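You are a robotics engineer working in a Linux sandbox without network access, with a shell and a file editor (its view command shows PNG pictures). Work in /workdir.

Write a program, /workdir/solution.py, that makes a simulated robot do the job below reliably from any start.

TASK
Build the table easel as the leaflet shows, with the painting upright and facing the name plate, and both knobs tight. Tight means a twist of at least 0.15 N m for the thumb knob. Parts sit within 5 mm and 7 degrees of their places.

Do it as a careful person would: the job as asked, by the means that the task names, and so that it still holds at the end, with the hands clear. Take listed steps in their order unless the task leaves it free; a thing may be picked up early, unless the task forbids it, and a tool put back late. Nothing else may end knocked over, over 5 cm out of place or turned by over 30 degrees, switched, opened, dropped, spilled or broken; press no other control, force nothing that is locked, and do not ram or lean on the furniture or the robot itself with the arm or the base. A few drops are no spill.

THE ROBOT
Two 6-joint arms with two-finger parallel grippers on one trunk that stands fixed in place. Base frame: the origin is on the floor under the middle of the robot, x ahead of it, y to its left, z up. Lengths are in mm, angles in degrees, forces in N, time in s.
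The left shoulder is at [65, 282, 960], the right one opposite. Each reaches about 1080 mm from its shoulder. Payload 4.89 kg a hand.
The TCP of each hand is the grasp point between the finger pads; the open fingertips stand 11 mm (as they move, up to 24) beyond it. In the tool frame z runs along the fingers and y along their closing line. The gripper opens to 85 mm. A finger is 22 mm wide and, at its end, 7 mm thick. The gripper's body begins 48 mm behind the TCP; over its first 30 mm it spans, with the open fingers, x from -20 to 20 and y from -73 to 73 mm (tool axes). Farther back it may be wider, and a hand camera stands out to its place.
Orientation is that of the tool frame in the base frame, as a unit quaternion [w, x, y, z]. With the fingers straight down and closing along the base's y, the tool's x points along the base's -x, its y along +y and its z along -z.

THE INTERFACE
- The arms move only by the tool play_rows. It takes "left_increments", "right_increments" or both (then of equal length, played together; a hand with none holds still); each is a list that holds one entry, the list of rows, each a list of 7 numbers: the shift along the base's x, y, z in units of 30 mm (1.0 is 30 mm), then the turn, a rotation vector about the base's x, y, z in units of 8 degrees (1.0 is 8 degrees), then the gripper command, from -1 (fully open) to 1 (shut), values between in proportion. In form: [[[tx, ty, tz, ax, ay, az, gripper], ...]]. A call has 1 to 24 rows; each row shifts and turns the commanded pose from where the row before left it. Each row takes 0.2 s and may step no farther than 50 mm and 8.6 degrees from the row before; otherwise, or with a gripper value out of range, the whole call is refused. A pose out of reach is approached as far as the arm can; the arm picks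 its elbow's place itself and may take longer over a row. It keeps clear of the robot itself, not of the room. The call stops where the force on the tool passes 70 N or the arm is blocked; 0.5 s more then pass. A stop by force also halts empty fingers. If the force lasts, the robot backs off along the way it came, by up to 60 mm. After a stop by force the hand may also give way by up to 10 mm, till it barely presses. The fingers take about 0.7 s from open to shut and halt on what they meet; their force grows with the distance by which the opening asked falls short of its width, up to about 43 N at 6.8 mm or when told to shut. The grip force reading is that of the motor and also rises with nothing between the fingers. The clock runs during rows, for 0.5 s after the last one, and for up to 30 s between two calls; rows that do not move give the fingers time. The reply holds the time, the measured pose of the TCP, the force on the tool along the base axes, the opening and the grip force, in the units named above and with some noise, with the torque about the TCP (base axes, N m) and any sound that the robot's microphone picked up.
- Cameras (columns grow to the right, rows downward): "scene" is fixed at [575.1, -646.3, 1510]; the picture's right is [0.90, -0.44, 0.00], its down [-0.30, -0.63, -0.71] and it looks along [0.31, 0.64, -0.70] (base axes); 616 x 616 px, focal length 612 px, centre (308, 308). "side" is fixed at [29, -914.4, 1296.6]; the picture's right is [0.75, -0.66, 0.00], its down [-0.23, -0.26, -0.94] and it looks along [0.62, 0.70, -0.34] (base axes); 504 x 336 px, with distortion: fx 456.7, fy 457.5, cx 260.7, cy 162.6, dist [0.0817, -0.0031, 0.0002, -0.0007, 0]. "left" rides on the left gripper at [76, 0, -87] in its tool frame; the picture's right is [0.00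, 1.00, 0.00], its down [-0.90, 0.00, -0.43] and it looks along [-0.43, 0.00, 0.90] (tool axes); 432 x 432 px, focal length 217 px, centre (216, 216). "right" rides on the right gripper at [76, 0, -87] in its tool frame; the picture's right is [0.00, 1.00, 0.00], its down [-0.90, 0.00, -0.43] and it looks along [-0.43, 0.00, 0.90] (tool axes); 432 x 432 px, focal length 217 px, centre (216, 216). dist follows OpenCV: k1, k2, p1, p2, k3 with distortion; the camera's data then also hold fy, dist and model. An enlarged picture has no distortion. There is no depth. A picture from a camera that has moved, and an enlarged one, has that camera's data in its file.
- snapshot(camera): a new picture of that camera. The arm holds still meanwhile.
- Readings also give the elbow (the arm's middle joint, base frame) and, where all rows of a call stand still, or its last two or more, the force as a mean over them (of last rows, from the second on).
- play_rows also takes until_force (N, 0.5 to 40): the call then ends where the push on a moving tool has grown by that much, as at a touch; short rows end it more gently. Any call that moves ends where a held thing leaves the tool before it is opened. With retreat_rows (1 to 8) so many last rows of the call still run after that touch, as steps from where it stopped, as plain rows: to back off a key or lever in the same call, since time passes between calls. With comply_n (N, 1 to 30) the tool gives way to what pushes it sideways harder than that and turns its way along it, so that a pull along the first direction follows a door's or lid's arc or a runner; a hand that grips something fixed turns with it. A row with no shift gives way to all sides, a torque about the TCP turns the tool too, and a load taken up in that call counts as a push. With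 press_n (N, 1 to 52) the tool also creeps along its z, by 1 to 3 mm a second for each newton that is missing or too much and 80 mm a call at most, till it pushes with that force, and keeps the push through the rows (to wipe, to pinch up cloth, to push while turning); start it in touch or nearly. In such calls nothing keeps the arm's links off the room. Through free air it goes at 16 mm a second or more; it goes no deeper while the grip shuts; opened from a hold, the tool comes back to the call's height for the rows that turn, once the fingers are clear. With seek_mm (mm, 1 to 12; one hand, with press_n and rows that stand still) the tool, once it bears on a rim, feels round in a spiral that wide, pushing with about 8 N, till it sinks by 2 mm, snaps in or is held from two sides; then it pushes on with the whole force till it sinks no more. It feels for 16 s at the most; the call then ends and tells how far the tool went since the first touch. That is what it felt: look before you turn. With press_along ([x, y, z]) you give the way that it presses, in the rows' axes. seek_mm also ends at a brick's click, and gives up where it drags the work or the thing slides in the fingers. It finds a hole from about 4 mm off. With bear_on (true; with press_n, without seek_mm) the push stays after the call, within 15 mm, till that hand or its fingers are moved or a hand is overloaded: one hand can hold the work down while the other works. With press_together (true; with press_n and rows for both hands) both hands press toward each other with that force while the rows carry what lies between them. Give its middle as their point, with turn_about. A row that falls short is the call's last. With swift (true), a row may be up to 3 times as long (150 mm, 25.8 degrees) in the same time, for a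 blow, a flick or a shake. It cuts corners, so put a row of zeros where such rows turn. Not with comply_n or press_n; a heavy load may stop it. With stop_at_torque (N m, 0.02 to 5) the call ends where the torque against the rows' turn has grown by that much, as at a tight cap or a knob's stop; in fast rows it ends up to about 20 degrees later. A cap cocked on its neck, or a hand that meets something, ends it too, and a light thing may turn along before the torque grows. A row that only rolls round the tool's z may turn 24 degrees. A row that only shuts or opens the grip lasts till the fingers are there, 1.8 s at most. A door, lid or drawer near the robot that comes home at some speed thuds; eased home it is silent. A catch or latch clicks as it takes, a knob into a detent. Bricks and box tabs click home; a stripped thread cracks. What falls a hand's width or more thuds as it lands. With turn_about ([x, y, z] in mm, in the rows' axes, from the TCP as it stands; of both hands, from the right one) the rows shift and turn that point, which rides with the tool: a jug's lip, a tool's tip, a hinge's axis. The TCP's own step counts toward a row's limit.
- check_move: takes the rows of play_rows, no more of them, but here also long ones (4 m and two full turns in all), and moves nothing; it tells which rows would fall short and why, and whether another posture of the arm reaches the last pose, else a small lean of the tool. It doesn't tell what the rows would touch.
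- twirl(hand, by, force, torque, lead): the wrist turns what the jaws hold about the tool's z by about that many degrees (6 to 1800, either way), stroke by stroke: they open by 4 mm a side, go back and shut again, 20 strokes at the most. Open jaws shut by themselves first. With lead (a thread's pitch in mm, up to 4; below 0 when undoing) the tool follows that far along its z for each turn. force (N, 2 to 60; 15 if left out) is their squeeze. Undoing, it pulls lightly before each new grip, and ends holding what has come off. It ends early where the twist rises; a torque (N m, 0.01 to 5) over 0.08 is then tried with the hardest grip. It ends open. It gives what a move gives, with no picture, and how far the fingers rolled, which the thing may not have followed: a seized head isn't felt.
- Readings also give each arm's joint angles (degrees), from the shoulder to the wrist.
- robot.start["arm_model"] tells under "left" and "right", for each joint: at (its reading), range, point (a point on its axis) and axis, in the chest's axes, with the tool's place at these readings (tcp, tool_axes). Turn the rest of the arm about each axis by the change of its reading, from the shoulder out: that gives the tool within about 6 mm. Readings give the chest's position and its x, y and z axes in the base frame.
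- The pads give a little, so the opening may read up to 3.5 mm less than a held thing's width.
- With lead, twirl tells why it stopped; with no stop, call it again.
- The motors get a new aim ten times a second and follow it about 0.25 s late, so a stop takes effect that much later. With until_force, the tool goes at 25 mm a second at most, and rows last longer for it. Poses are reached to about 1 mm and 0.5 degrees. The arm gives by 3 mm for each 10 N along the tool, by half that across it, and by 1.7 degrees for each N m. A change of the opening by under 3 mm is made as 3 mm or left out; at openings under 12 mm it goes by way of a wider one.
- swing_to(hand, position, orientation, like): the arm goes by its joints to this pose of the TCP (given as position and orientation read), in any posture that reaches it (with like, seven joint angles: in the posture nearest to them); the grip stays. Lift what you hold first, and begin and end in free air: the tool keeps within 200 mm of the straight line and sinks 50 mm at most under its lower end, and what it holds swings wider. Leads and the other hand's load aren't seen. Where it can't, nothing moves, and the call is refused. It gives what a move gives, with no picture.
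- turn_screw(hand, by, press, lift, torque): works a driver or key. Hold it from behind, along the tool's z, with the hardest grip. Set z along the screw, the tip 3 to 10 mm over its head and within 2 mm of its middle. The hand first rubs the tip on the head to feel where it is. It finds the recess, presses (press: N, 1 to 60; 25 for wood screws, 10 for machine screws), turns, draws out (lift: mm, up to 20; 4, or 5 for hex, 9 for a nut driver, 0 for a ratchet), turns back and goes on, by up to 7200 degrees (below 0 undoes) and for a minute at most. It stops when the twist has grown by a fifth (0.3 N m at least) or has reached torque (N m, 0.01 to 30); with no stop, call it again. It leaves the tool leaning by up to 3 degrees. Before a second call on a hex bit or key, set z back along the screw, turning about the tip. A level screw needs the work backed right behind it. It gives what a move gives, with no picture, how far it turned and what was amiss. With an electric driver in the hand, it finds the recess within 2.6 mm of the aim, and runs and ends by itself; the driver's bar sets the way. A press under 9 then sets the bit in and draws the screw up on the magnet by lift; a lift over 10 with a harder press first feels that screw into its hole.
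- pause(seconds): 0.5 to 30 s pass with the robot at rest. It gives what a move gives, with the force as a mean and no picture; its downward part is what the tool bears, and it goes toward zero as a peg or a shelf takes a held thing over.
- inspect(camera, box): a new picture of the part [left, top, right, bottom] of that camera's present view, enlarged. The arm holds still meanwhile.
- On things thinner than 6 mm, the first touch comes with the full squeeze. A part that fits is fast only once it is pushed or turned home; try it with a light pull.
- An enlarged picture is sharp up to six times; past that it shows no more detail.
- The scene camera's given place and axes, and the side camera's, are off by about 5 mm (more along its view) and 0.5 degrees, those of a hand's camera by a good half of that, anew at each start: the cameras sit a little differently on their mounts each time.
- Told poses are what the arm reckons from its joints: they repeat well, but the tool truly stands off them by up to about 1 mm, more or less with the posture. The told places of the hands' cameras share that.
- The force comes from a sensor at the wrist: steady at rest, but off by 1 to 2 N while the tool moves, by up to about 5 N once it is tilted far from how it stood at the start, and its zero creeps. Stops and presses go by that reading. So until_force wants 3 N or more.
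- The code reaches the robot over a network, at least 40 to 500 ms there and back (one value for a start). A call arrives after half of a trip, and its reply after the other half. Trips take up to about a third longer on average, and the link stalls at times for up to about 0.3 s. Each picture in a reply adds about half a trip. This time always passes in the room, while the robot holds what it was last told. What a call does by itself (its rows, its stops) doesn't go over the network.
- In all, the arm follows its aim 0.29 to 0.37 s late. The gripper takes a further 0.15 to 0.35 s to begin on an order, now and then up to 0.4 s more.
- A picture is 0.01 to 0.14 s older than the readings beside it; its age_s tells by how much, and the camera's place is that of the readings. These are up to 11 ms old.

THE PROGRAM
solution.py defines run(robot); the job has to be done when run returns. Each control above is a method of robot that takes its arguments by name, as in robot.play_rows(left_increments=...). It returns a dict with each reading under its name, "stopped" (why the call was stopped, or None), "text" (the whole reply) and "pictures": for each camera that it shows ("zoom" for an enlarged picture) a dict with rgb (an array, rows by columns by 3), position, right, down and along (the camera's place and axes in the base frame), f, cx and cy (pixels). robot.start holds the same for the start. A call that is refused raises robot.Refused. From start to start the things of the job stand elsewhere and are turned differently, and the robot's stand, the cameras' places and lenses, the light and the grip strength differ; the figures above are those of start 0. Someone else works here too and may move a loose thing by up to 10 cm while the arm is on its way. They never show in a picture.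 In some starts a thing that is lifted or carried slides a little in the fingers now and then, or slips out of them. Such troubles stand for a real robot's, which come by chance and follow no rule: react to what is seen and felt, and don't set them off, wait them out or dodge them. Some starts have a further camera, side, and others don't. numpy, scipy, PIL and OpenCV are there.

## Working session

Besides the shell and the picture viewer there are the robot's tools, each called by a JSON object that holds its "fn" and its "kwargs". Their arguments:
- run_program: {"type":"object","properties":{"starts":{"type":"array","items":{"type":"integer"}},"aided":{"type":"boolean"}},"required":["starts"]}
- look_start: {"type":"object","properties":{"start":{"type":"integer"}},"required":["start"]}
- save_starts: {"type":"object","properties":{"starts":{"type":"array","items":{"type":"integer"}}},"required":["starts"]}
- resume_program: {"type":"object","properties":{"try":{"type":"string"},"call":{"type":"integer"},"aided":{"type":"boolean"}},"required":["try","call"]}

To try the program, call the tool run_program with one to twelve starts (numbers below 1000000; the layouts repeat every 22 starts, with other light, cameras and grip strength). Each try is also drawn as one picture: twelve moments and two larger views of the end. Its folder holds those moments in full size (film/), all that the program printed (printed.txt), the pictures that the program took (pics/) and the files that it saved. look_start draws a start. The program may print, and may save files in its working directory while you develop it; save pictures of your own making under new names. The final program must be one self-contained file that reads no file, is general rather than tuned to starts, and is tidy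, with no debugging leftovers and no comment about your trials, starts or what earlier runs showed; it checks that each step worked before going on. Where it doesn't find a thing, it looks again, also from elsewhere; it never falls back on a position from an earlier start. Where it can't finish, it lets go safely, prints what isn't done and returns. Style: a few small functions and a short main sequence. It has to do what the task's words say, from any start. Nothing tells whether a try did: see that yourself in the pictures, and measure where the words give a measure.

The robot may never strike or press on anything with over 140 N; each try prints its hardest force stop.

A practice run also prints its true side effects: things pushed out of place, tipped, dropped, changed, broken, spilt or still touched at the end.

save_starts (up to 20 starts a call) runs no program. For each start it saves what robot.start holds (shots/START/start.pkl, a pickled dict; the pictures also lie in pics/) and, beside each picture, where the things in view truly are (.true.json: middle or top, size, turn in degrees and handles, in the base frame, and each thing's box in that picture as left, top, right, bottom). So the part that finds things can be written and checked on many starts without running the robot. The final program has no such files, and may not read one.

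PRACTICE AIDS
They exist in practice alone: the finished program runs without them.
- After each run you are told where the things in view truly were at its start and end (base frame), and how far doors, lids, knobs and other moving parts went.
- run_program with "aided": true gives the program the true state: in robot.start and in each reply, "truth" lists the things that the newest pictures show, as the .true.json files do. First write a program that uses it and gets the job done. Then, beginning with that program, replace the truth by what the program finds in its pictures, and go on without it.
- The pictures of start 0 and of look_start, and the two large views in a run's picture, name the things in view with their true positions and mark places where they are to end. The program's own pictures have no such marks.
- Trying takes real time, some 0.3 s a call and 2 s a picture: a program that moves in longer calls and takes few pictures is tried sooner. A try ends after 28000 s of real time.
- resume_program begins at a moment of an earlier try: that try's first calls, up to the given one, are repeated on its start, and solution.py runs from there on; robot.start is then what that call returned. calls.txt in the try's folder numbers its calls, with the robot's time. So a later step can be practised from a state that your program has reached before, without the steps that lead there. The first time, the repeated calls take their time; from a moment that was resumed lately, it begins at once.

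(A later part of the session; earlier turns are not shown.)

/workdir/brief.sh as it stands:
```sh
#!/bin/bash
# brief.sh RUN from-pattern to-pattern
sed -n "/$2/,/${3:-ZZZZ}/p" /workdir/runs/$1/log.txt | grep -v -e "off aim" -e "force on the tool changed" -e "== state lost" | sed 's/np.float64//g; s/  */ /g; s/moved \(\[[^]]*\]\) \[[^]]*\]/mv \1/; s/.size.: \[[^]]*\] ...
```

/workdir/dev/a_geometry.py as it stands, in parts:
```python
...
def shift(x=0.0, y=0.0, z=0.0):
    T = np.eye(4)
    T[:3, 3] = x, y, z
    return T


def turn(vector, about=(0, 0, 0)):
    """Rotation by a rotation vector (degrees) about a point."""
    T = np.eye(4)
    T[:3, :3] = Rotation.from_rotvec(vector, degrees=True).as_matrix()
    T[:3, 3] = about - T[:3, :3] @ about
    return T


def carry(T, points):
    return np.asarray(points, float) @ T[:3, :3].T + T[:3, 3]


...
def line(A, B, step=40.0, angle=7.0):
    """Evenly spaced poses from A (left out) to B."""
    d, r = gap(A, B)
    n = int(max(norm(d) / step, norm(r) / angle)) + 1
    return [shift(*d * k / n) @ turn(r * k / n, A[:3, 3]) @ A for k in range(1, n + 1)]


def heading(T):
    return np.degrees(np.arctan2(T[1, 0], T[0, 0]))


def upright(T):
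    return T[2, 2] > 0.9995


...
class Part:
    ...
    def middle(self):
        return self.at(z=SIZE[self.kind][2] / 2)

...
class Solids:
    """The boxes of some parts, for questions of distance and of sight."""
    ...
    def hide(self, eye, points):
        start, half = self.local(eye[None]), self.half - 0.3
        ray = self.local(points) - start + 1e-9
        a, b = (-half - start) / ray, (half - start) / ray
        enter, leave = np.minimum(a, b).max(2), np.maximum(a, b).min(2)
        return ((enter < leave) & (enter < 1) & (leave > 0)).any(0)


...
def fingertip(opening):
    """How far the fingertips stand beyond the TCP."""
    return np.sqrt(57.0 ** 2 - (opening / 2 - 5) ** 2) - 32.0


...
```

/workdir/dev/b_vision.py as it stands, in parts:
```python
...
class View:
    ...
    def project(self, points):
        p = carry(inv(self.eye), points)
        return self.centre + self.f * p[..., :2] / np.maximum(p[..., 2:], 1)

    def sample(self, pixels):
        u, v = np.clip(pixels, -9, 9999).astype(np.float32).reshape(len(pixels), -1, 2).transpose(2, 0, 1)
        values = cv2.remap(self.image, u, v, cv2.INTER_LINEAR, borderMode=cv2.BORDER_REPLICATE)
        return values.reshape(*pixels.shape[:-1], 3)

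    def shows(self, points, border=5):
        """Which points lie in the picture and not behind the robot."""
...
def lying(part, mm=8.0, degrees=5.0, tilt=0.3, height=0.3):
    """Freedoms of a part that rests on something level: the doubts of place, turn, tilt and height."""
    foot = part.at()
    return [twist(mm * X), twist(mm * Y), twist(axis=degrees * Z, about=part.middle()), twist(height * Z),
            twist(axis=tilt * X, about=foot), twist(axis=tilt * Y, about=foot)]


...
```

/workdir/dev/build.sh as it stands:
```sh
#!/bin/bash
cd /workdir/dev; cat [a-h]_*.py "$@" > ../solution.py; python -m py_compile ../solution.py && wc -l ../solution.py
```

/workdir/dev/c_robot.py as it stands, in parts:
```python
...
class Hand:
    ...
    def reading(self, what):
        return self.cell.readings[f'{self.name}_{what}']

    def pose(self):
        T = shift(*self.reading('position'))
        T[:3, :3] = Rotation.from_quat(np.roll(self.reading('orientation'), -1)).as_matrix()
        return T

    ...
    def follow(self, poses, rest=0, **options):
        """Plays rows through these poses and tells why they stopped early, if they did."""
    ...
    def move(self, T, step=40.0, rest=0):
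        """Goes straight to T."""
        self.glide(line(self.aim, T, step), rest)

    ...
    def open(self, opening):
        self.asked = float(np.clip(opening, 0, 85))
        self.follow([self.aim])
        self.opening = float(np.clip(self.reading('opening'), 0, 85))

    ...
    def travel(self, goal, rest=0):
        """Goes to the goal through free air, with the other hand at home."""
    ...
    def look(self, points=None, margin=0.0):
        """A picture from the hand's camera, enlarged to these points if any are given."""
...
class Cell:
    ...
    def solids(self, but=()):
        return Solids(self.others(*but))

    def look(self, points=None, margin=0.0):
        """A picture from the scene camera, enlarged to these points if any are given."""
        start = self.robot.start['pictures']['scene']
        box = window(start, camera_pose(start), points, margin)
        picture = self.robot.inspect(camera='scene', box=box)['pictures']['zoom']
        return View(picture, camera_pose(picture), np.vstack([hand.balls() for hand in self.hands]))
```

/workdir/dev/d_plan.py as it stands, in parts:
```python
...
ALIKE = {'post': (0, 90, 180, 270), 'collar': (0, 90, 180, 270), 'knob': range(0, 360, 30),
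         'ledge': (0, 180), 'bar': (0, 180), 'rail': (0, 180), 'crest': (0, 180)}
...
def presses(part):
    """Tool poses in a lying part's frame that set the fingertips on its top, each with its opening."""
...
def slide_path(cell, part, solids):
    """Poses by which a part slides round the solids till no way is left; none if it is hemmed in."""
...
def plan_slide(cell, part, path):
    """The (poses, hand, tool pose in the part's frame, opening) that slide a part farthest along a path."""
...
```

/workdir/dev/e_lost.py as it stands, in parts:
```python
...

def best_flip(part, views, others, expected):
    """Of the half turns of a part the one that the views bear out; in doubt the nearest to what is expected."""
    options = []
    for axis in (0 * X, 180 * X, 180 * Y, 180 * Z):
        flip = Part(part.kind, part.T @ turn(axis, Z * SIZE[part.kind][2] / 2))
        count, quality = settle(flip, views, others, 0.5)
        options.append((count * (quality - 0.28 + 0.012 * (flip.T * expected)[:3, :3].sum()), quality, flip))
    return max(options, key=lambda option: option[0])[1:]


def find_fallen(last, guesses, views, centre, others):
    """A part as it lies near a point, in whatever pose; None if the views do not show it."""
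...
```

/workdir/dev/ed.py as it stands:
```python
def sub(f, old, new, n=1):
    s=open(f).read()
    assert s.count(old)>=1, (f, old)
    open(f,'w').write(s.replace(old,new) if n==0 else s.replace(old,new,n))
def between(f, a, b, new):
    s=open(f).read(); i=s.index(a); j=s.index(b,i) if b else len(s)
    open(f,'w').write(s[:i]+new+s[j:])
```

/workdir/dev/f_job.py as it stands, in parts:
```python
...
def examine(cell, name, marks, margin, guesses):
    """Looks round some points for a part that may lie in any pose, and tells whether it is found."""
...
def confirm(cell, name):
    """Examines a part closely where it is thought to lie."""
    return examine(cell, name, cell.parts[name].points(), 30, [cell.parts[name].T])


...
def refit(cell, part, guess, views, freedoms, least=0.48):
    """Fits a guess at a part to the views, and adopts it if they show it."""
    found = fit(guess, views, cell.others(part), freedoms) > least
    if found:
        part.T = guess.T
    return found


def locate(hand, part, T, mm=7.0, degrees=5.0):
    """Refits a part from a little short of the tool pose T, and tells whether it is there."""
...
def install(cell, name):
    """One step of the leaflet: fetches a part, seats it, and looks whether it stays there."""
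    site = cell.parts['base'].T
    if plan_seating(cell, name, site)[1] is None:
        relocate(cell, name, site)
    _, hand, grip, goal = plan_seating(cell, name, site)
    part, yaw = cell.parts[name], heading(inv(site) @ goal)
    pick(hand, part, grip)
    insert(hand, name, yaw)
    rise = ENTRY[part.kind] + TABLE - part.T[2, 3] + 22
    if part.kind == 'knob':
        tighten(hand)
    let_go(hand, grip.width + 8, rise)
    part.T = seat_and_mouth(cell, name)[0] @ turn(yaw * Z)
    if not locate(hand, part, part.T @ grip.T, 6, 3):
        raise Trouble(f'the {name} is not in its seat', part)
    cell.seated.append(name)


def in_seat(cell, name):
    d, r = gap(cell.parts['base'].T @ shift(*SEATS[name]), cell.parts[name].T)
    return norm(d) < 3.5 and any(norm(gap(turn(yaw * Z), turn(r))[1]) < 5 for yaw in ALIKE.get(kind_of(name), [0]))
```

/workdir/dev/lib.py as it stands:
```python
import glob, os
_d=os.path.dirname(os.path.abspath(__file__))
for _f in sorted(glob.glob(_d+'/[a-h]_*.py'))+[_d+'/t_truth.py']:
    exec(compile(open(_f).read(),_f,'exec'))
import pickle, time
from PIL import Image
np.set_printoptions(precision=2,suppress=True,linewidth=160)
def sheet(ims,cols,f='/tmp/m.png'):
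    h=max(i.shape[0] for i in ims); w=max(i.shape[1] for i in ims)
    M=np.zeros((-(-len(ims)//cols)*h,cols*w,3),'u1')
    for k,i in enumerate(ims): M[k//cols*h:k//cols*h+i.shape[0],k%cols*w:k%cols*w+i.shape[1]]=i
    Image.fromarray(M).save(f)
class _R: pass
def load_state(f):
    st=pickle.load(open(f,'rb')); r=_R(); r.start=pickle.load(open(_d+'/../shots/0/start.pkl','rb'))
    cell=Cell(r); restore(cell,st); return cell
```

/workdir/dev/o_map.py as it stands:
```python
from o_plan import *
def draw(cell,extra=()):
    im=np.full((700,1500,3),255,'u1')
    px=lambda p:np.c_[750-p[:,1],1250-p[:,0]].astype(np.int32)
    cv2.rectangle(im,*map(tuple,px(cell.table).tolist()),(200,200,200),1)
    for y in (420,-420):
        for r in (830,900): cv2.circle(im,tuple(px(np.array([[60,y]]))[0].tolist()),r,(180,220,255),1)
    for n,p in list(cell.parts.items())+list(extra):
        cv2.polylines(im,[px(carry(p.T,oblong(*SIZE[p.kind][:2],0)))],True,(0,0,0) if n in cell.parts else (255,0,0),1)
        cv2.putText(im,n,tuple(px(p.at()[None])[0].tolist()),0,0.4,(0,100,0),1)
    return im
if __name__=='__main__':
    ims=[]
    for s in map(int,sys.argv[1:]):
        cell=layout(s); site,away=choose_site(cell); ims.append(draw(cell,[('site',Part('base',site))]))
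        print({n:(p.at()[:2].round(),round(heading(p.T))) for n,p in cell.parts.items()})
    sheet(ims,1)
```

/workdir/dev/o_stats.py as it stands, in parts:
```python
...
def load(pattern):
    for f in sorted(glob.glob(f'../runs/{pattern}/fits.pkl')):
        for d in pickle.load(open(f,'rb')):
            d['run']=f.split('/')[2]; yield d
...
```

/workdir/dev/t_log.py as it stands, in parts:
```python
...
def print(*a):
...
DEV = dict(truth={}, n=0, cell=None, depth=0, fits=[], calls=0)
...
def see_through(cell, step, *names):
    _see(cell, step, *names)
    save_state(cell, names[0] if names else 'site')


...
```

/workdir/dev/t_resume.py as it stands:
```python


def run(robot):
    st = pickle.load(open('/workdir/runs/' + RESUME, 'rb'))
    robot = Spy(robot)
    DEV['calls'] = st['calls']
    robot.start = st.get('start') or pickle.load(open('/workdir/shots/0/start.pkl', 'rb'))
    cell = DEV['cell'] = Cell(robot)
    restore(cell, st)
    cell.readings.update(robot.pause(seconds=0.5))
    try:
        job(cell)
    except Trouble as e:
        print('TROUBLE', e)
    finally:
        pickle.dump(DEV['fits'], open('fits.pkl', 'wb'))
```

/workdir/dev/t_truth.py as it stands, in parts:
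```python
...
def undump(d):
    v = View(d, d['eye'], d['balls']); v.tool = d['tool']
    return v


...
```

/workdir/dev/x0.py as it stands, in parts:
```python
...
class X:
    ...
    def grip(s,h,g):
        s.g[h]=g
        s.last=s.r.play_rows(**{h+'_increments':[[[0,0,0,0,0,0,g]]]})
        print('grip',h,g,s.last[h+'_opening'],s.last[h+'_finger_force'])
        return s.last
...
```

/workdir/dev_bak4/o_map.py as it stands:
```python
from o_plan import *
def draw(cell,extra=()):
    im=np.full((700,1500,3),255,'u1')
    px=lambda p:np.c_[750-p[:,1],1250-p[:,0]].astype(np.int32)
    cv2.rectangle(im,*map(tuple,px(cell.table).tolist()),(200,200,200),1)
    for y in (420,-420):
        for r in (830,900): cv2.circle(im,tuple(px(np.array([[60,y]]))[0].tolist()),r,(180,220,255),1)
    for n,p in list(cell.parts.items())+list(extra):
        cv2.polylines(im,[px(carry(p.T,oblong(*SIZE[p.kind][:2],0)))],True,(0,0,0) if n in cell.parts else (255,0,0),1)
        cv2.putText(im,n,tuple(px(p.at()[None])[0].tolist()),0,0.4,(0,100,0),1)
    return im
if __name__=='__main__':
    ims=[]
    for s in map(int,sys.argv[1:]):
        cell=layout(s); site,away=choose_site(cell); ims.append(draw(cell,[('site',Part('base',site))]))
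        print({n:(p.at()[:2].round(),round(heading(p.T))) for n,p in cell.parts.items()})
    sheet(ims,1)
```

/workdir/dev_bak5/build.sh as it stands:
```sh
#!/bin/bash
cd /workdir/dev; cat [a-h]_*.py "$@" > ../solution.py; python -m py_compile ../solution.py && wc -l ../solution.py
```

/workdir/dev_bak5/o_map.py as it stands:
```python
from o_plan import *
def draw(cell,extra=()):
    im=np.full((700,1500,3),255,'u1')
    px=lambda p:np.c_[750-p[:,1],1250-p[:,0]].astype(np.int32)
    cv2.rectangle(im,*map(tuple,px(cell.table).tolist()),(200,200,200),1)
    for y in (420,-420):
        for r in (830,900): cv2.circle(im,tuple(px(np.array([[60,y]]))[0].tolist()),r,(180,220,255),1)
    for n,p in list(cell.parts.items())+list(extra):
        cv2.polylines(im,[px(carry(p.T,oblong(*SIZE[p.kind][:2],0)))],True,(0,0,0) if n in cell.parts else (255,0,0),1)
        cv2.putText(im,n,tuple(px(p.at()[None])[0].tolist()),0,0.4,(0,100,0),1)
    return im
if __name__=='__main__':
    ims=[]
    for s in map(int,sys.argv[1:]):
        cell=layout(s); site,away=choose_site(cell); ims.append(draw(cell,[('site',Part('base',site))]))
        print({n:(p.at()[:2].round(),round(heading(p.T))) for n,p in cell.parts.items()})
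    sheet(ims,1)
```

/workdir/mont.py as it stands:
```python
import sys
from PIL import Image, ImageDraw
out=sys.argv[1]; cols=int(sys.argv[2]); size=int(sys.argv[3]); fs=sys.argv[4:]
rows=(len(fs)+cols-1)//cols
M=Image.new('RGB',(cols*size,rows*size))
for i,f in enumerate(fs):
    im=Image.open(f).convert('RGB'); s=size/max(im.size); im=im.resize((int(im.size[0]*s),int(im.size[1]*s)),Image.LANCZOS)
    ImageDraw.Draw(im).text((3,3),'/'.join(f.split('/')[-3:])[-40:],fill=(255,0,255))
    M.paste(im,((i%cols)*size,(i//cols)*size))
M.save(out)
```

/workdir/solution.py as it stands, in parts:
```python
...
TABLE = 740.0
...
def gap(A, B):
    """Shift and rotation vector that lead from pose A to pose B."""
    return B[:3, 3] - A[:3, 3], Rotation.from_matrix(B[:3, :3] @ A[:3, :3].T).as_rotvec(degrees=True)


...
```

View /tmp/m.png

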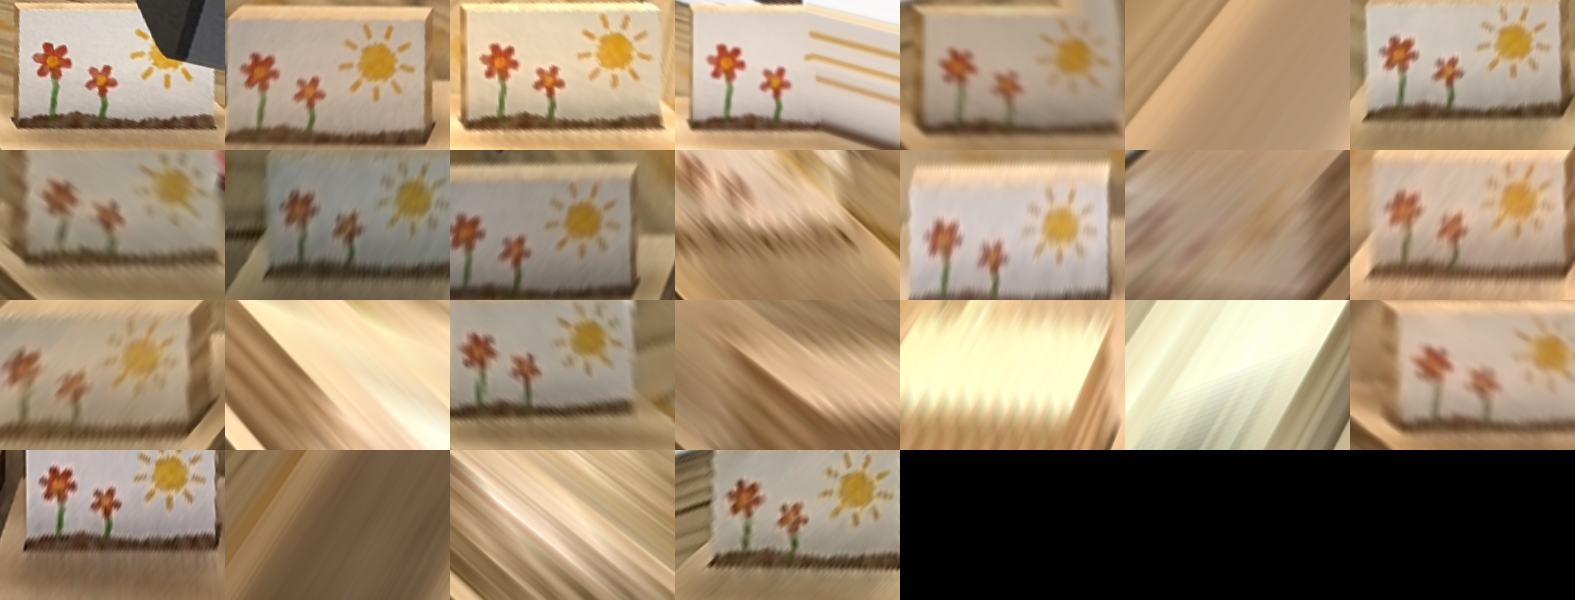

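```bash
cd /workdir/dev; python - <<'EOF'
from ed import *
sub('e_lost.py','''def best_flip(''','''def painted(part, views, others):
    """How well the views show the painting's flowers, sun and soil where its pose has them; 0 from behind."""
    paint = np.array([(-42, -3, 54), (-9, -3, 42), (36, -3, 62), (0, -3, 12), (40, -3, 12)])
    points, contrasts = carry(part.T, np.r_[paint, paint * (-1, 1, -1) + 90 * Z]), []
    for view in views:
        eye = view.eye[:3, 3]
        if (part.middle() - eye) @ part.T[:3, 1] > 0.15 * norm(part.middle() - eye):
            seen = (view.shows(points) & ~Solids(others).hide(eye, points)).reshape(2, -1).all(0)
            blue = np.log(view.sample(view.project(points))[:, 2]).reshape(2, -1)
            contrasts += list((blue[1] - blue[0])[seen])
    return np.median(contrasts) - 0.15 if contrasts else 0.0


def best_flip(''')
sub('e_lost.py','''        options.append((count * (quality - 0.28 + 0.012 * (flip.T * expected)[:3, :3].sum()), quality, flip))
''','''        bonus = 0.012 * (flip.T * expected)[:3, :3].sum() + (painted(flip, views, others) if part.kind == 'painting' else 0)
        options.append((count * (quality - 0.28 + bonus), quality, flip))
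''')
sub('f_job.py','''    part, yaw = cell.parts[name], heading(inv(site) @ goal)
''','''    part, yaw = cell.parts[name], heading(inv(site) @ goal)
    unsure = part.kind not in ALIKE and not upright(part.T)
''')
sub('f_job.py','''    if not locate(hand, part, part.T @ grip.T, 6, 3):
''','''    if not locate(hand, part, part.T @ grip.T, 6, 3) or (unsure and confirm(cell, name) and not in_seat(cell, name)):
''')
EOF
cat > o_face2.py <<'EOF'
from lib import *
import glob
for f in sorted(glob.glob('../runs/019_start*/drops.pkl')):
  for d in pickle.load(open(f,'rb')):
    if d['name']!='painting': continue
    views=[undump(v) for v in d['views']]; others=[Part(*p) for p in d['parts'].values()]; last=Part('painting',d['last'])
    p=find_fallen(last,[],views,np.r_[last.middle()[:2],TABLE],others)
    t=[x for x in d['truth'] if 'painting' in x['name']][0]
    print(f[8:20],t['centre'],t['tilt'],p and (p.middle().round(),p.T[:3,:3].round(1).tolist(),[round(painted(Part('painting',p.T@turn(a,45*Z)),views,others),2) for a in (0*X,180*X,180*Y,180*Z)]),flush=True)
EOF
timeout 550 python o_face2.py
```

```text
019_start101 [785.0, -127.0, 785.0] 0 (array([ 786., -128.,  785.]), [[0.6, 0.8, -0.0], [-0.8, 0.6, 0.0], [0.0, 0.0, 1.0]], [np.float32(0.45), np.float32(-0.09), np.float32(-0.75), np.float32(-0.21)])
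019_start102 [790.0, -93.0, 827.0] 0 (array([846., -94., 785.]), [[0.0, -1.0, 0.0], [1.0, 0.0, 0.0], [-0.0, 0.0, 1.0]], [0.0, np.float32(-0.08), 0.0, np.float32(-0.22)])
019_start103 [727.0, -137.0, 772.0] 90 (array([ 728., -137.,  772.]), [[-0.3, -0.2, -0.9], [-0.8, -0.4, 0.4], [-0.5, 0.9, -0.0]], [0.0, np.float32(-0.16), 0.0, np.float32(-0.14)])
019_start104 [814.0, -112.0, 815.0] 0 None
019_start105 [764.0, -68.0, 763.0] 77 (array([764., -67., 765.]), [[-0.7, 0.2, -0.7], [-0.7, -0.1, 0.7], [0.1, 1.0, 0.2]], [0.0, np.float32(-0.15), 0.0, np.float32(-0.15)])
019_start106 [789.0, -106.0, 769.0] 87 (array([ 789., -106.,  769.]), [[0.8, 0.2, -0.6], [-0.6, -0.1, -0.8], [-0.2, 1.0, 0.0]], [0.0, np.float32(-0.15), 0.0, np.float32(-0.15)])
019_start107 [781.0, -146.0, 760.0] 93 (array([ 782., -146.,  759.]), [[0.1, -0.0, -1.0], [-1.0, -0.2, -0.1], [-0.2, 1.0, -0.1]], [0.0, np.float32(-0.15), 0.0, np.float32(-0.15)])
```

```bash
cd /workdir/dev; grep "== state" ../runs/020_start38/log.txt | head -7; cat > t_x.py <<'EOF'

CHANCE = {'painting': 1.0}
LAST = 'painting'
RESUME = '020_start38/state_ledge.pkl'


def job(cell):
    see_through(cell, install, 'painting')
EOF
./build.sh t_truth.py t_log.py t_force.py t_resume.py t_x.py
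```

```text
== state site call 27 t 78.8
== state post 1 call 48 t 114.3
== state post 2 call 69 t 145.6
== state collar 1 call 105 t 213.2
== state collar 2 call 128 t 264.7
== state ledge call 152 t 314.8
== state painting call 209 t 396.6
2020 ../solution.py
```

{"fn": "resume_program", "kwargs": {"try": "020_start38", "call": 152, "aided": true}}

```text
start 38: the program crashed; ended at 542 s after 84 calls; force stops 0; side effects: none; picture: runs/022_start38/film.png
truly, at the start (base frame, mm): easel base middle [801.0, -108.0, 755.0], turned -95.0 degrees; easel post middle [844.0, 287.0, 839.0], turned -87.0 degrees; collar middle [902.0, 112.0, 750.0], turned 107.0 degrees; easel post middle [849.0, 177.0, 839.0], turned -87.0 degrees; collar middle [928.0, 203.0, 750.0], turned -9.0 degrees; easel ledge middle [948.0, -118.0, 749.0], turned 94.0 degrees; panel painting middle [844.0, -332.0, 791.0], turned -76.0 degrees; clamp bar middle [681.0, 190.0, 748.0], turned -146.0 degrees; top rail middle [670.0, -142.0, 746.0], turned -105.0 degrees; sun crest middle [847.0, 232.0, 787.0], turned -87.0 degrees; stamped name plate middle [776.0, -349.0, 765.0], turned -76.0 degrees; thumb knob middle [869.0, -549.0, 750.0], turned -107.0 degrees; thumb knob middle [926.0, -297.0, 750.0], turned -119.0 degrees; post block middle [847.0, 232.0, 753.0], turned -87.0 degrees; panel block middle [810.0, -340.0, 749.0], turned -76.0 degrees
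truly, at the end (base frame, mm): easel base middle [781.0, -20.0, 755.0], turned -66.0 degrees; easel post middle [823.0, -97.0, 839.0], turned -156.0 degrees; collar middle [823.0, -98.0, 780.0], turned -156.0 degrees; easel post middle [752.0, 64.0, 839.0], turned -66.0 degrees; collar middle [752.0, 63.0, 780.0], turned 114.0 degrees; easel ledge middle [788.0, -16.0, 799.0], turned 114.0 degrees; panel painting middle [799.0, -216.0, 743.0], turned -57.0 degrees; clamp bar middle [681.0, 190.0, 748.0], turned -146.0 degrees; top rail middle [674.0, -376.0, 746.0], turned -60.0 degrees; sun crest middle [847.0, 232.0, 787.0], turned -87.0 degrees; stamped name plate middle [757.0, -386.0, 765.0], turned -49.0 degrees; thumb knob middle [869.0, -549.0, 750.0], turned -107.0 degrees; thumb knob middle [925.0, -325.0, 750.0], turned -104.0 degrees; panel block middle [784.0, -364.0, 749.0], turned -50.0 degrees; post block middle [847.0, 232.0, 753.0], turned -87.0 degrees
Trying again: forced drop of painting.
Traceback (most recent call last):
  File "solution.py", line 2008, in run
    job(cell)
    ~~~^^^^^^
  File "solution.py", line 2020, in job
    see_through(cell, install, 'painting')
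    ~~~~~~~~~~~^^^^^^^^^^^^^^^^^^^^^^^^^^^
  File "solution.py", line 1994, in see_through
    _see2(cell, step, *names)
    ~~~~~^^^^^^^^^^^^^^^^^^^^
  File "solution.py", line 1922, in see_through
    _see(cell, step, *names)
    ~~~~^^^^^^^^^^^^^^^^^^^^
  File "solution.py", line 1704, in see_through
    return step(cell, *names)
  File "solution.py", line 1667, in install
    relocate(cell, name, site)
    ~~~~~~~~^^^^^^^^^^^^^^^^^^
  File "solution.py", line 1484, in relocate
    hand.open(85)
    ^^^^^^^^^
AttributeError: 'NoneType' object has no attribute 'open'
```

```bash
cd /workdir; ./brief.sh 022_start38 "FORCED" | cut -c1-170; ls runs/022_start38
```

```text
FORCED DROP painting row 6 of 18 [ 838.04 -179.9 1038.64]
Trying again: forced drop of painting.
 TILTED {'name': 'panel painting', 'centre': [899.0, -217.0, 743.0], 'yaw': -74.0, 'tilt': 90, 'foot_top_z': [740.0, 746.0]}
 stock [((136.2), 'painting'), ((1.8), 'bar'), ((1.3), 'panel block'), ((1.3), 'crest')] 16 table [ 575. -700. 1000. 547.5]
 find#4 [191] painting at [ 838. -180.] -> tilt 90 q 0.76 err [ 0.9 -1.7 0. ] true ([899.0, -217.0, 743.0], 90, 740.0) cpu 16
 find#5 [201] painting at [ 900. -219.] -> tilt 90 q 0.58 err [ 0.4 -0.1 0. ] true ([899.0, -217.0, 743.0], 90, 740.0) cpu 21
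== state reloc5 call 201 t 440.3
 relocate painting tilt 90 -> slide cpu 1
== state reloc5 call 201 t 440.3
 relocate rail tilt 0 -> (0, array([ 675., -375., 740.])) cpu 1
 pick rail right lean 0 w 26 cost 0.0 at [ 670.49 -142. 740.44] 75
 fit#6 [203] t=468 locate rail q=0.87 mv [ 1.08 0.2 -0.33] err [1.54 0.22 0.11] yaw 74.9/-105.0 z[740.0, 752.0]
 fit#7 [205] t=470 take rail q=0.88 mv [ 0.22 0.29 -0.16] err [ 1.75 0.49 -0.05] yaw 74.7/-105.0 z[740.0, 752.0]
 fit#8 [211] t=480 check_hold rail q=0.82 mv [-0.06 0.23 -0.41] err [ 0.39 1.2 -0.87] yaw 120.0/-60.0 z[770.0, 782.0]
== state reloc8 call 215 t 487.5
 relocate knob 1 tilt 0 -> (0, array([ 925., -325., 740.])) cpu 0
 pick knob right lean 20 w 26 cost 2.0 at [ 925.31 -296.47 740.1 ] 0
 fit#9 [217] t=493 locate knob q=0.89 mv [ 0.7 -1.69 0.05] err [ 0. -1.16 0.15] yaw -14.3/-119.0 z[740.0, 760.0]
 fit#10 [219] t=496 take knob q=0.93 mv [-0.24 0.47 -0.03] err [-0.24 -0.69 0.12] yaw -14.4/-119.0 z[740.0, 760.0]
 fit#11 [225] t=505 check_hold knob q=0.86 mv [ 0.04 -0.09 0.04] err [-0.29 -0.76 -0.48] yaw 0.2/-105.0 z[770.0, 790.0]
 slide painting right 45 steps [ 899. -217. 743.] -> [ 591. -132. 743.] turn [ 0. -0. 162.] cpu 0
calls.txt
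f001_painting.jpg
f002_painting.jpg
f003_lost.jpg
f004_find.jpg
f005_find.jpg
f006_rail.jpg
f007_rail.jpg
f008_rail.jpg
f009_knob.jpg
f010_knob.jpg
f011_knob.jpg
film
film.png
finds.pkl
fits.pkl
log.txt
pics
printed.txt
solution.py
state_lost3.pkl
state_reloc5.pkl
state_reloc8.pkl
```

View /workdir/runs/022_start38/film.png

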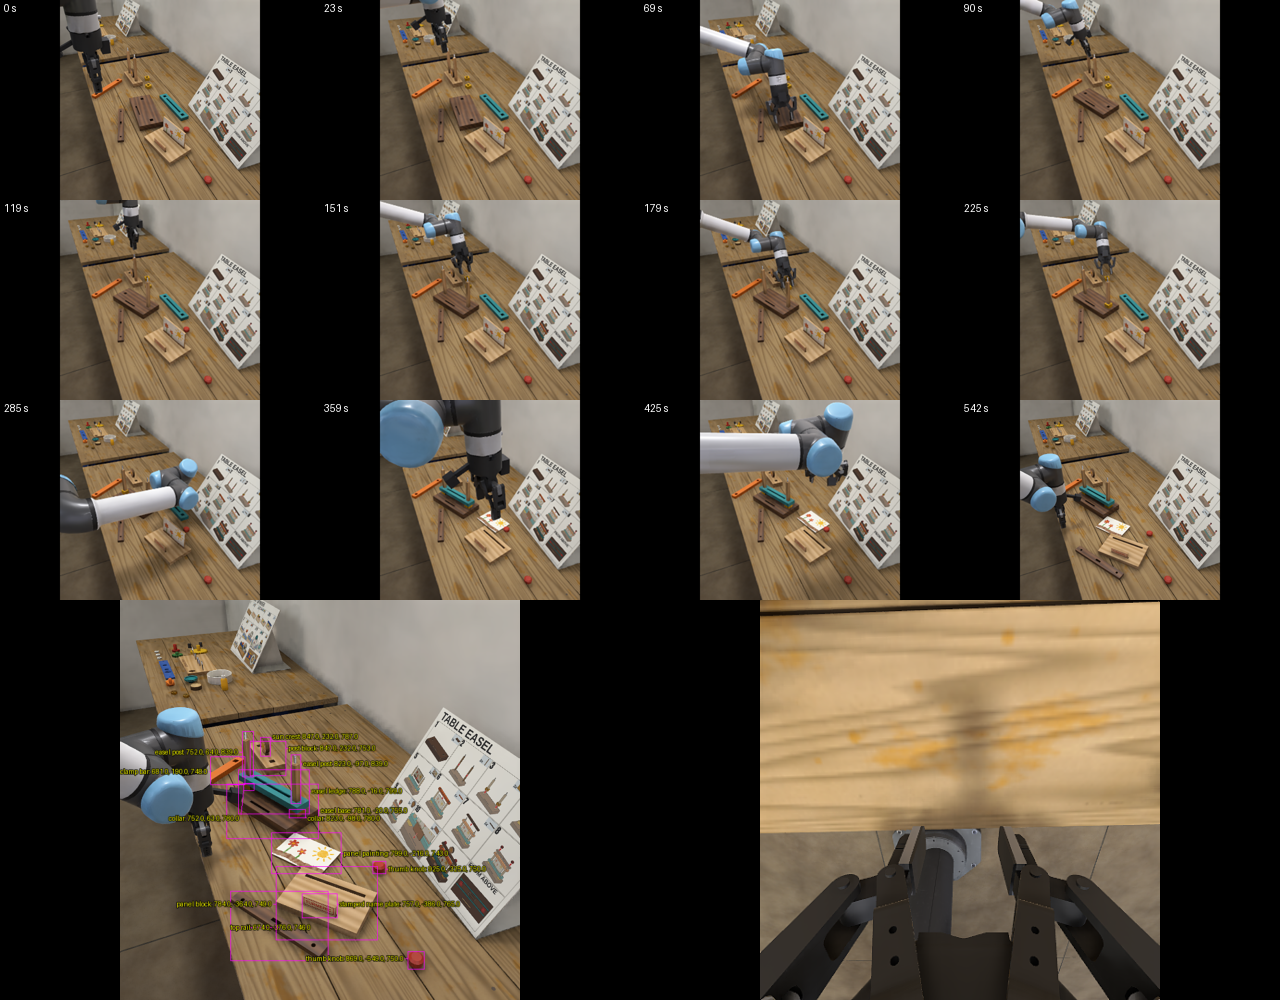

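```bash
cd /workdir; tail -9 runs/022_start38/calls.txt | cut -c1-420; ls runs/022_start38/film; cd dev; python - <<'EOF'
from o_map import *
cell=load_state('../runs/022_start38/state_reloc8.pkl'); part=cell.parts['painting']
path=slide_path(cell,part,cell.solids(but=[part]+[cell.parts[n] for n in ('rail','bar','knob 1','knob 2')]))
p,h,press,op=plan_slide(cell,part,path); print(press,op, part.T@press)
im=draw(cell)
px=lambda p:np.c_[750-p[:,1],1250-p[:,0]].astype(np.int32)
for T in path[::3]: cv2.polylines(im,[px(carry(T,[(-65,0,0),(65,0,0),(65,0,90),(-65,0,90)]))],True,(255,0,0),1)
sheet([im[150:,500:]],1)
EOF
```

```text
228 511.0 s play_rows
229 512.3 s play_rows
230 516.5 s play_rows
231 518.4 s play_rows
232 524.1 s play_rows
233 529.7 s play_rows
234 535.4 s play_rows
235 540.1 s play_rows
236 541.8 s play_rows
00_0s.png
01_23s.png
02_69s.png
03_90s.png
04_119s.png
05_151s.png
06_179s.png
07_225s.png
08_285s.png
09_359s.png
10_425s.png
11_542s.png
[[ -0.    -1.     0.    -0.  ]
 [  0.     0.     1.   -24.38]
 [ -1.     0.     0.    45.  ]
 [  0.     0.     0.     1.  ]] 50 [[  -0.96   -0.28   -0.    899.45]
 [  -0.28    0.96    0.   -217.09]
 [   0.      0.     -1.    767.38]
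 [   0.      0.      0.      1.  ]]
```

View /tmp/m.png

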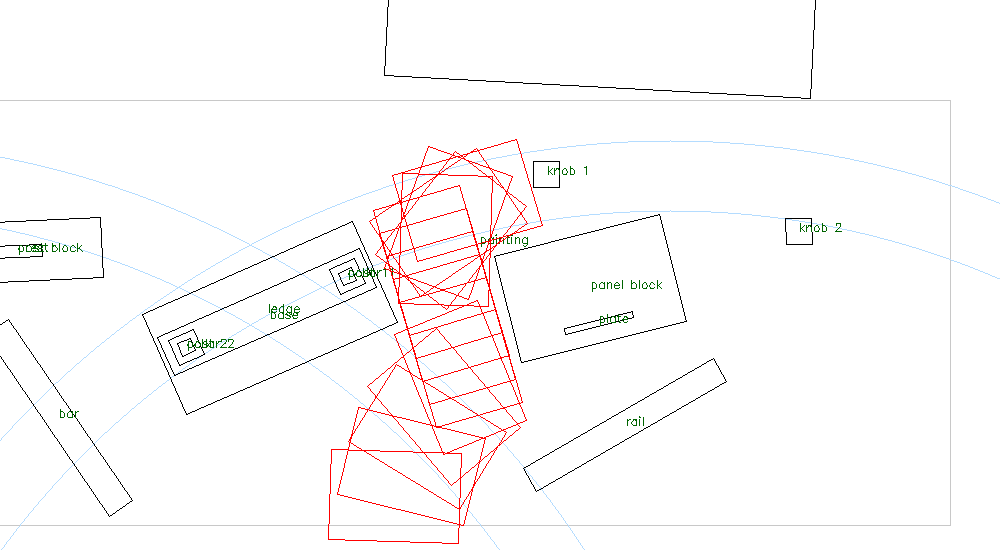

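```bash
cd /workdir/dev; cat > t_x.py <<'EOF'

CHANCE = {}
LAST = 'painting'
RESUME = '022_start38/state_reloc8.pkl'


def job(cell):
    part, hand = cell.parts['painting'], cell.hands[1]
    for h in cell.hands:
        h.aim = h.pose()
    cell.parts['knob 1'].T = shift(925, -325, 740)
    sign = 1
    for opening, force, along in ((50, 16, 0), (84, 8, 0), (84, 16, 0), (84, 28, 0), (84, 16, 25)):
        press = next(presses(part))[0] @ shift(z=fingertip(50) - fingertip(opening))
        hand.asked = hand.opening = opening
        hand.travel(shift(z=15) @ part.T @ press, rest=2)
        hand.follow(line(hand.aim, shift(z=-19) @ hand.aim, 4), until_force=5)
        print('touch', hand.pose()[2, 3], (part.T @ press)[2, 3], hand.reading('force'), hand.reading('moment'))
        hold, goal = inv(part.T) @ hand.aim, shift(along, 0, 0) @ turn(sign * 24 * Z, part.middle()) @ part.T
        hand.follow([hand.aim] * 4 + [T @ hold for T in line(part.T, goal, 7, 4)], rest=1, press_n=force, press_along=[0, 0, -1])
        print('pressed', hand.pose()[2, 3], hand.reading('force'), hand.reading('moment'))
        hand.aim, part.T = hand.pose(), goal
        refit(cell, part, Part(part.kind, part.T), [hand.look(part.points(), 25)], lying(part, 15, 26))
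        print('RESULT', opening, force, along, 'asked', sign * 24, 'lag', *gap(part.T, goal))
        hand.move(shift(z=15) @ hand.aim, 10)
        sign = -sign
EOF
./build.sh t_truth.py t_log.py t_force.py t_resume.py t_x.py
```

```text
2038 ../solution.py
```

{"fn": "resume_program", "kwargs": {"try": "022_start38", "call": 230, "aided": true}}

```text
start 38: the program ran to its end; ended at 576 s after 31 calls; force stops 0; side effects: none; picture: runs/023_start38/film.png
truly, at the start (base frame, mm): easel base middle [801.0, -108.0, 755.0], turned -95.0 degrees; easel post middle [844.0, 287.0, 839.0], turned -87.0 degrees; collar middle [902.0, 112.0, 750.0], turned 107.0 degrees; easel post middle [849.0, 177.0, 839.0], turned -87.0 degrees; collar middle [928.0, 203.0, 750.0], turned -9.0 degrees; easel ledge middle [948.0, -118.0, 749.0], turned 94.0 degrees; panel painting middle [844.0, -332.0, 791.0], turned -76.0 degrees; clamp bar middle [681.0, 190.0, 748.0], turned -146.0 degrees; top rail middle [670.0, -142.0, 746.0], turned -105.0 degrees; sun crest middle [847.0, 232.0, 787.0], turned -87.0 degrees; stamped name plate middle [776.0, -349.0, 765.0], turned -76.0 degrees; thumb knob middle [869.0, -549.0, 750.0], turned -107.0 degrees; thumb knob middle [926.0, -297.0, 750.0], turned -119.0 degrees; post block middle [847.0, 232.0, 753.0], turned -87.0 degrees; panel block middle [810.0, -340.0, 749.0], turned -76.0 degrees
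truly, at the end (base frame, mm): easel base middle [781.0, -20.0, 755.0], turned -66.0 degrees; easel post middle [823.0, -98.0, 839.0], turned -156.0 degrees; collar middle [823.0, -98.0, 780.0], turned -156.0 degrees; easel post middle [752.0, 64.0, 839.0], turned -66.0 degrees; collar middle [752.0, 63.0, 780.0], turned 114.0 degrees; easel ledge middle [788.0, -17.0, 799.0], turned 114.0 degrees; panel painting middle [913.0, -271.0, 743.0], turned -47.0 degrees; clamp bar middle [681.0, 190.0, 748.0], turned -146.0 degrees; top rail middle [674.0, -376.0, 746.0], turned -60.0 degrees; sun crest middle [847.0, 232.0, 787.0], turned -87.0 degrees; stamped name plate middle [761.0, -362.0, 765.0], turned -69.0 degrees; thumb knob middle [869.0, -549.0, 750.0], turned -107.0 degrees; thumb knob middle [981.0, -259.0, 750.0], turned -115.0 degrees; panel block middle [793.0, -349.0, 749.0], turned -69.0 degrees; leaflet middle [1108.0, -349.0, 873.0], turned -94.0 degrees
```

```bash
cd /workdir; cut -c1-200 runs/023_start38/log.txt
```

```text
      [218] off aim [-0.25  0.09 -0.98] [0.34 0.05 0.22] rest 2 {} F [-0.7, 0.4, 0.5]
      [219] stop: stopped in row 5 (right hand): the force on the tool changed by as muc F [-1.8, 1.7, 1.1] M [-0.25, -0.2, -0.01] op 49.9
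      [219] off aim [-0.15  0.09  0.  ] [0.34 0.05 0.22] rest 0 {'until_force': 5} F [-1.8, 1.7, 1.1]
touch 767.1 767.3760247782834 [-1.8, 1.7, 1.1] [-0.25, -0.2, -0.01]
      [220] off aim [ 1.85  2.19 -6.3 ] [ 0.47  0.05 -0.49] rest 1 {'press_n': 16, 'press_along': [0, 0, -1]} F [3.3, 5.8, 15.8]
pressed 760.8 [3.3, 5.8, 15.8] [0.2, 0.16, -0.31]
    fit#1 [221] t=532 job painting q=0.26 moved [-27.7    9.82  -0.01] [ -0.    -0.01 -25.12] err [-12.17  56.39  -0.01] yaw -74.9/-64.0 z[740.0, 746.0]
RESULT 50 16 0 asked 24 lag [0. 0. 0.] [0. 0. 0.]
      [222] off aim [-2.5 -2.  -9.9] [-0.4   0.1   0.51] rest 0 {} F [-1.1, 1.4, 0.0]
      [223] off aim [ -2.65  -1.71 -10.06] [-0.52  0.42  0.64] rest 2 {} F [-0.2, 0.7, 0.2]
      [224] off aim [ 0.15 -0.71  0.54] [ 0.27 -0.39  0.02] rest 2 {} F [-0.9, -0.1, -0.5]
      [225] stop: stopped in row 5 (right hand): the force on the tool changed by as muc F [-1.1, 1.1, 1.6] M [-0.15, -0.13, -0.01] op 84.4
      [225] off aim [-0.15 -0.91  0.  ] [ 0.16 -0.43  0.02] rest 0 {'until_force': 5} F [-1.1, 1.1, 1.6]
touch 757.0 757.358966975311 [-1.1, 1.1, 1.6] [-0.15, -0.13, -0.01]
      [226] off aim [ 2.45 -1.51 -2.9 ] [-0.58 -0.78  0.22] rest 1 {'press_n': 8, 'press_along': [0, 0, -1]} F [2.0, -0.1, 6.1]
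pressed 754.1 [2.0, -0.1, 6.1] [-0.36, -0.21, 0.14]
    fit#2 [227] t=542 job painting q=0.40 moved [-19.08  11.77  -0.15] [ -0.03  -0.14 -16.4 ] err [ 4.16 66.97 -0.05] yaw -90.2/-70.0 z[740.0, 746.0]
RESULT 84 8 0 asked -24 lag [0. 0. 0.] [0. 0. 0.]
      [228] off aim [-2.7  1.3 -5.2] [ 0.65  0.32 -0.11] rest 0 {} F [-0.8, 0.8, -0.4]
      [229] off aim [-2.75  0.79 -4.86] [ 0.42  0.29 -0.48] rest 2 {} F [-0.5, -0.1, -0.6]
      [231] stop: stopped in row 5 (right hand): the force on the tool changed by as muc F [-1.0, 1.0, 1.1] M [-0.16, -0.16, -0.01] op 84.4
touch 757.3 757.358966975311 [-1.0, 1.0, 1.1] [-0.16, -0.16, -0.01]
      [232] off aim [ 2.05 -0.81 -5.  ] [-0.38 -0.63 -0.34] rest 1 {'press_n': 16, 'press_along': [0, 0, -1]} F [0.4, -0.5, 14.9]
pressed 752.3 [0.4, -0.5, 14.9] [-0.4, -0.24, -0.2]
    fit#3 [233] t=553 job painting q=0.34 moved [-27.92  -1.    -0.03] [ -0.01  -0.04 -18.29] err [-16.09  46.66  -0.  ] yaw -68.1/-57.0 z[740.0, 746.0]
RESULT 84 16 0 asked 24 lag [0. 0. 0.] [0. 0. 0.]
      [234] off aim [-1.4  1.  -8.9] [0.63 0.96 0.36] rest 0 {} F [-0.5, 0.8, 0.1]
      [235] off aim [-1.45  0.99 -8.86] [0.45 0.77 0.64] rest 2 {} F [-0.2, 0.7, -0.9]
      [237] stop: stopped in row 5 (right hand): the force on the tool changed by as muc F [-0.5, 0.5, 0.5] M [-0.1, -0.07, -0.01] op 84.4
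touch 757.3 757.358966975311 [-0.5, 0.5, 0.5] [-0.1, -0.07, -0.01]
      [238] off aim [ 5.75 -1.01 -4.6 ] [-1.69 -1.17  0.69] rest 1 {'press_n': 28, 'press_along': [0, 0, -1]} F [8.8, -1.8, 29.2]
pressed 752.7 [8.8, -1.8, 29.2] [-0.98, -0.22, 0.5]
    fit#4 [239] t=563 job painting q=0.44 moved [-17.33   9.92   0.16] [  0.02   0.04 -14.43] err [ 3.88 56.67  0.13] yaw -88.2/-66.0 z[740.0, 746.0]
RESULT 84 28 0 asked -24 lag [0. 0. 0.] [0. 0. 0.]
      [240] off aim [ -4.6   1.  -14.5] [ 1.25  0.99 -0.59] rest 0 {} F [0.6, 1.6, 5.5]
      [241] off aim [ -5.85   1.39 -16.26] [ 1.82  1.07 -0.93] rest 2 {} F [0.2, 0.9, 3.1]
      [242] off aim [-0.25 -0.31 -1.46] [0.21 0.15 0.1 ] rest 2 {} F [-1.0, 0.9, -0.1]
      [243] stop: stopped in row 5 (right hand): the force on the tool changed by as muc F [0.0, 1.1, 1.4] M [-0.21, 0.01, 0.0] op 84.4
touch 757.2 757.358966975311 [0.0, 1.1, 1.4] [-0.21, 0.01, 0.0]
      [244] off aim [-1.05  1.29 -4.8 ] [-0.11 -0.04 -0.34] rest 1 {'press_n': 16, 'press_along': [0, 0, -1]} F [-6.2, 2.7, 16.8]
pressed 752.4 [-6.2, 2.7, 16.8] [-0.09, -0.06, -0.13]
    fit#5 [245] t=573 job painting q=0.31 moved [-28.96   2.61  -0.02] [  0.01  -0.03 -19.72] err [-5.72 38.21  0.  ] yaw -69.5/-47.0 z[740.0, 746.0]
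RESULT 84 16 25 asked 24 lag [0. 0. 0.] [0. 0. 0.]
      [246] off aim [ 0.6 -2.  -8.9] [-0.    0.    0.47] rest 0 {} F [-0.3, 1.0, -1.0]
```

```bash
cd /workdir; ls runs/023_start38/film runs/023_start38/pics | head -30; python mont.py /tmp/m.png 3 560 runs/022_start38/f009_knob.jpg runs/022_start38/f011_knob.jpg runs/023_start38/f00[1-4]_painting.jpg
```

```text
runs/023_start38/film:
00_315s.png
01_334s.png
02_354s.png
03_381s.png
04_403s.png
05_426s.png
06_426s.png
07_469s.png
08_494s.png
09_524s.png
10_553s.png
11_576s.png

runs/023_start38/pics:
278_zoom.json
278_zoom.png
284_zoom.json
284_zoom.png
291_zoom.json
291_zoom.png
297_zoom.json
297_zoom.png
303_zoom.json
303_zoom.png
```

View /tmp/m.png

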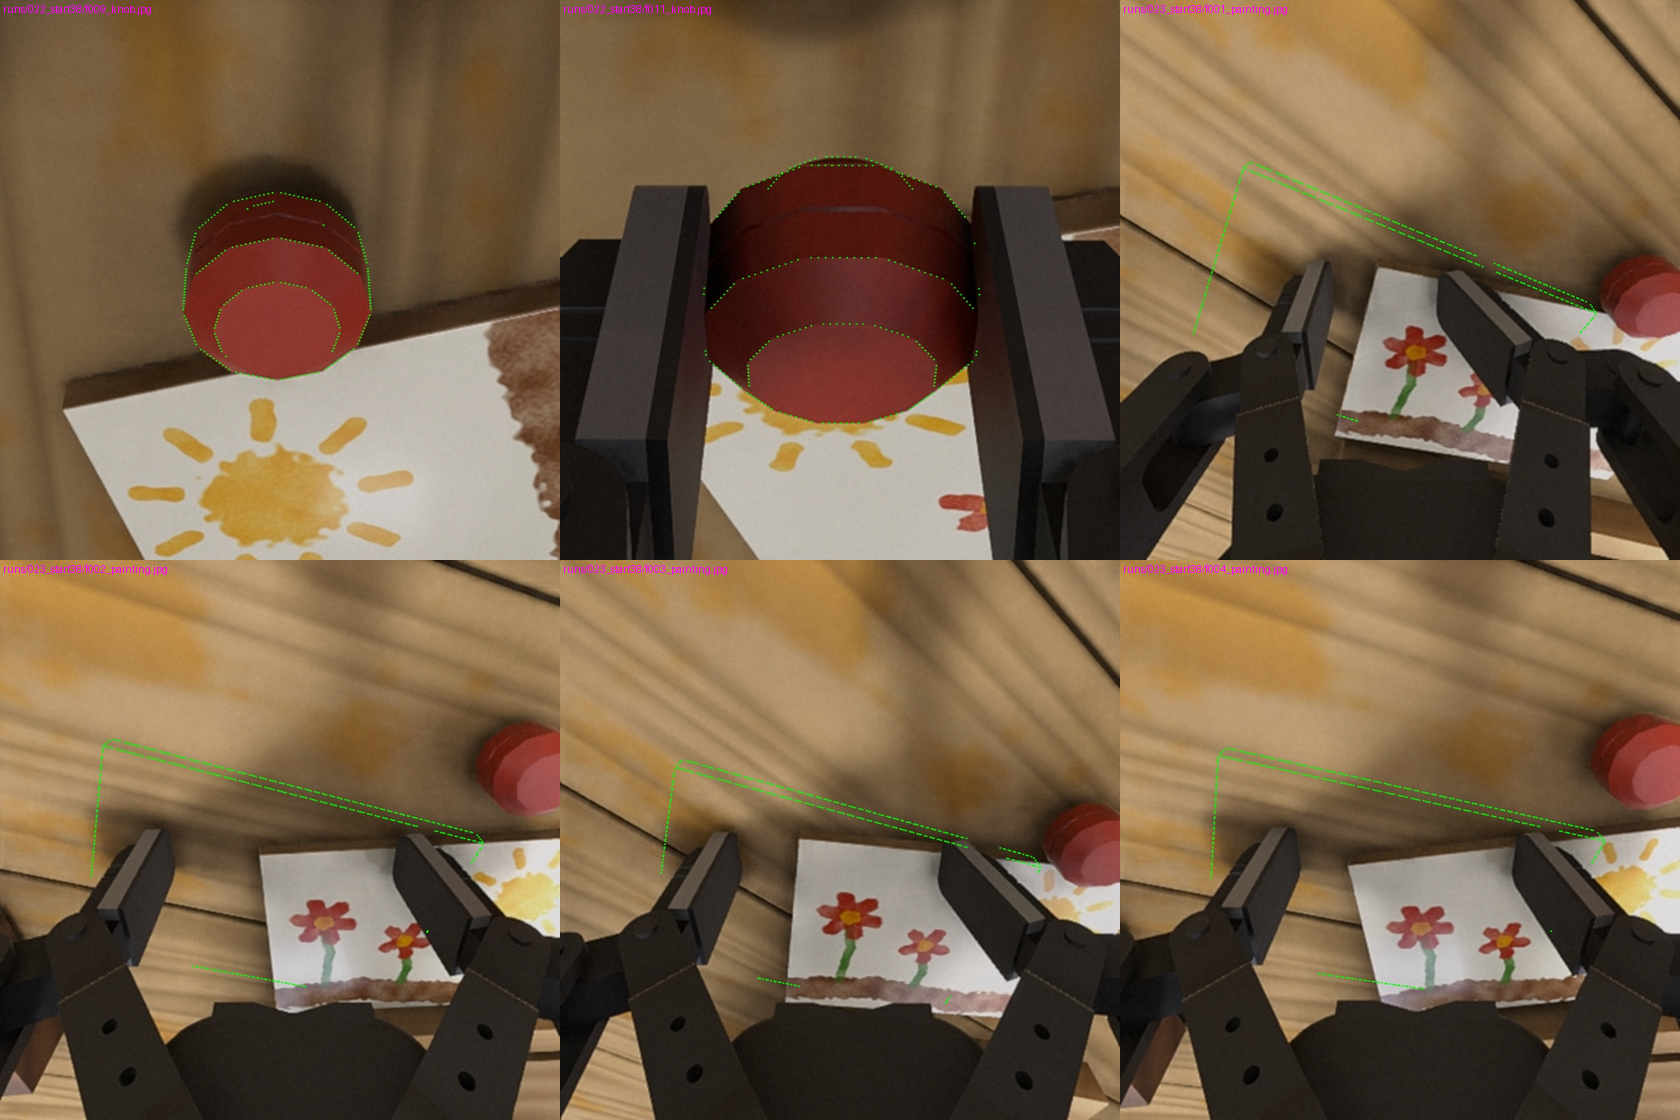

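```bash
cd /workdir/dev; python - <<'EOF'
from ed import *
sub('t_x.py','''    sign = 1
''','''    sign = 1
    cell.look()
    print([t for t in DEV['truth'].values() if 'painting' in t['name']])
    examine(cell, 'painting', part.points(), 70, [])
    part = cell.parts['painting']
''')
sub('t_x.py','''        hand.travel(shift(z=15) @ part.T @ press, rest=2)
''','''        hand.travel(shift(z=15) @ part.T @ press, rest=2)
        refit(cell, part, Part(part.kind, part.T), [hand.look(part.points(), 25)], lying(part, 15, 26))
        hand.move(shift(z=15) @ part.T @ press, rest=1)
''')
sub('t_x.py','''((50, 16, 0), (84, 8, 0), (84, 16, 0), (84, 28, 0), (84, 16, 25)):''','''((50, 8, 70), (50, 8, 0), (50, 16, 0), (84, 8, 0), (84, 16, 0), (84, 16, 0), (84, 25, 0)):''')
sub('t_x.py','shift(along, 0, 0) @ turn(sign * 24 * Z','shift(along * 0.5, along, 0) @ turn(sign * 24 * (along == 0) * Z')
sub('t_x.py','''        hand.move(shift(z=15) @ hand.aim, 10)
''','''        hand.move(shift(z=30) @ hand.aim, 10, rest=2)
        hand.aim = hand.pose()
''')
EOF
./build.sh t_truth.py t_log.py t_force.py t_resume.py t_x.py
```

```text
2045 ../solution.py
```

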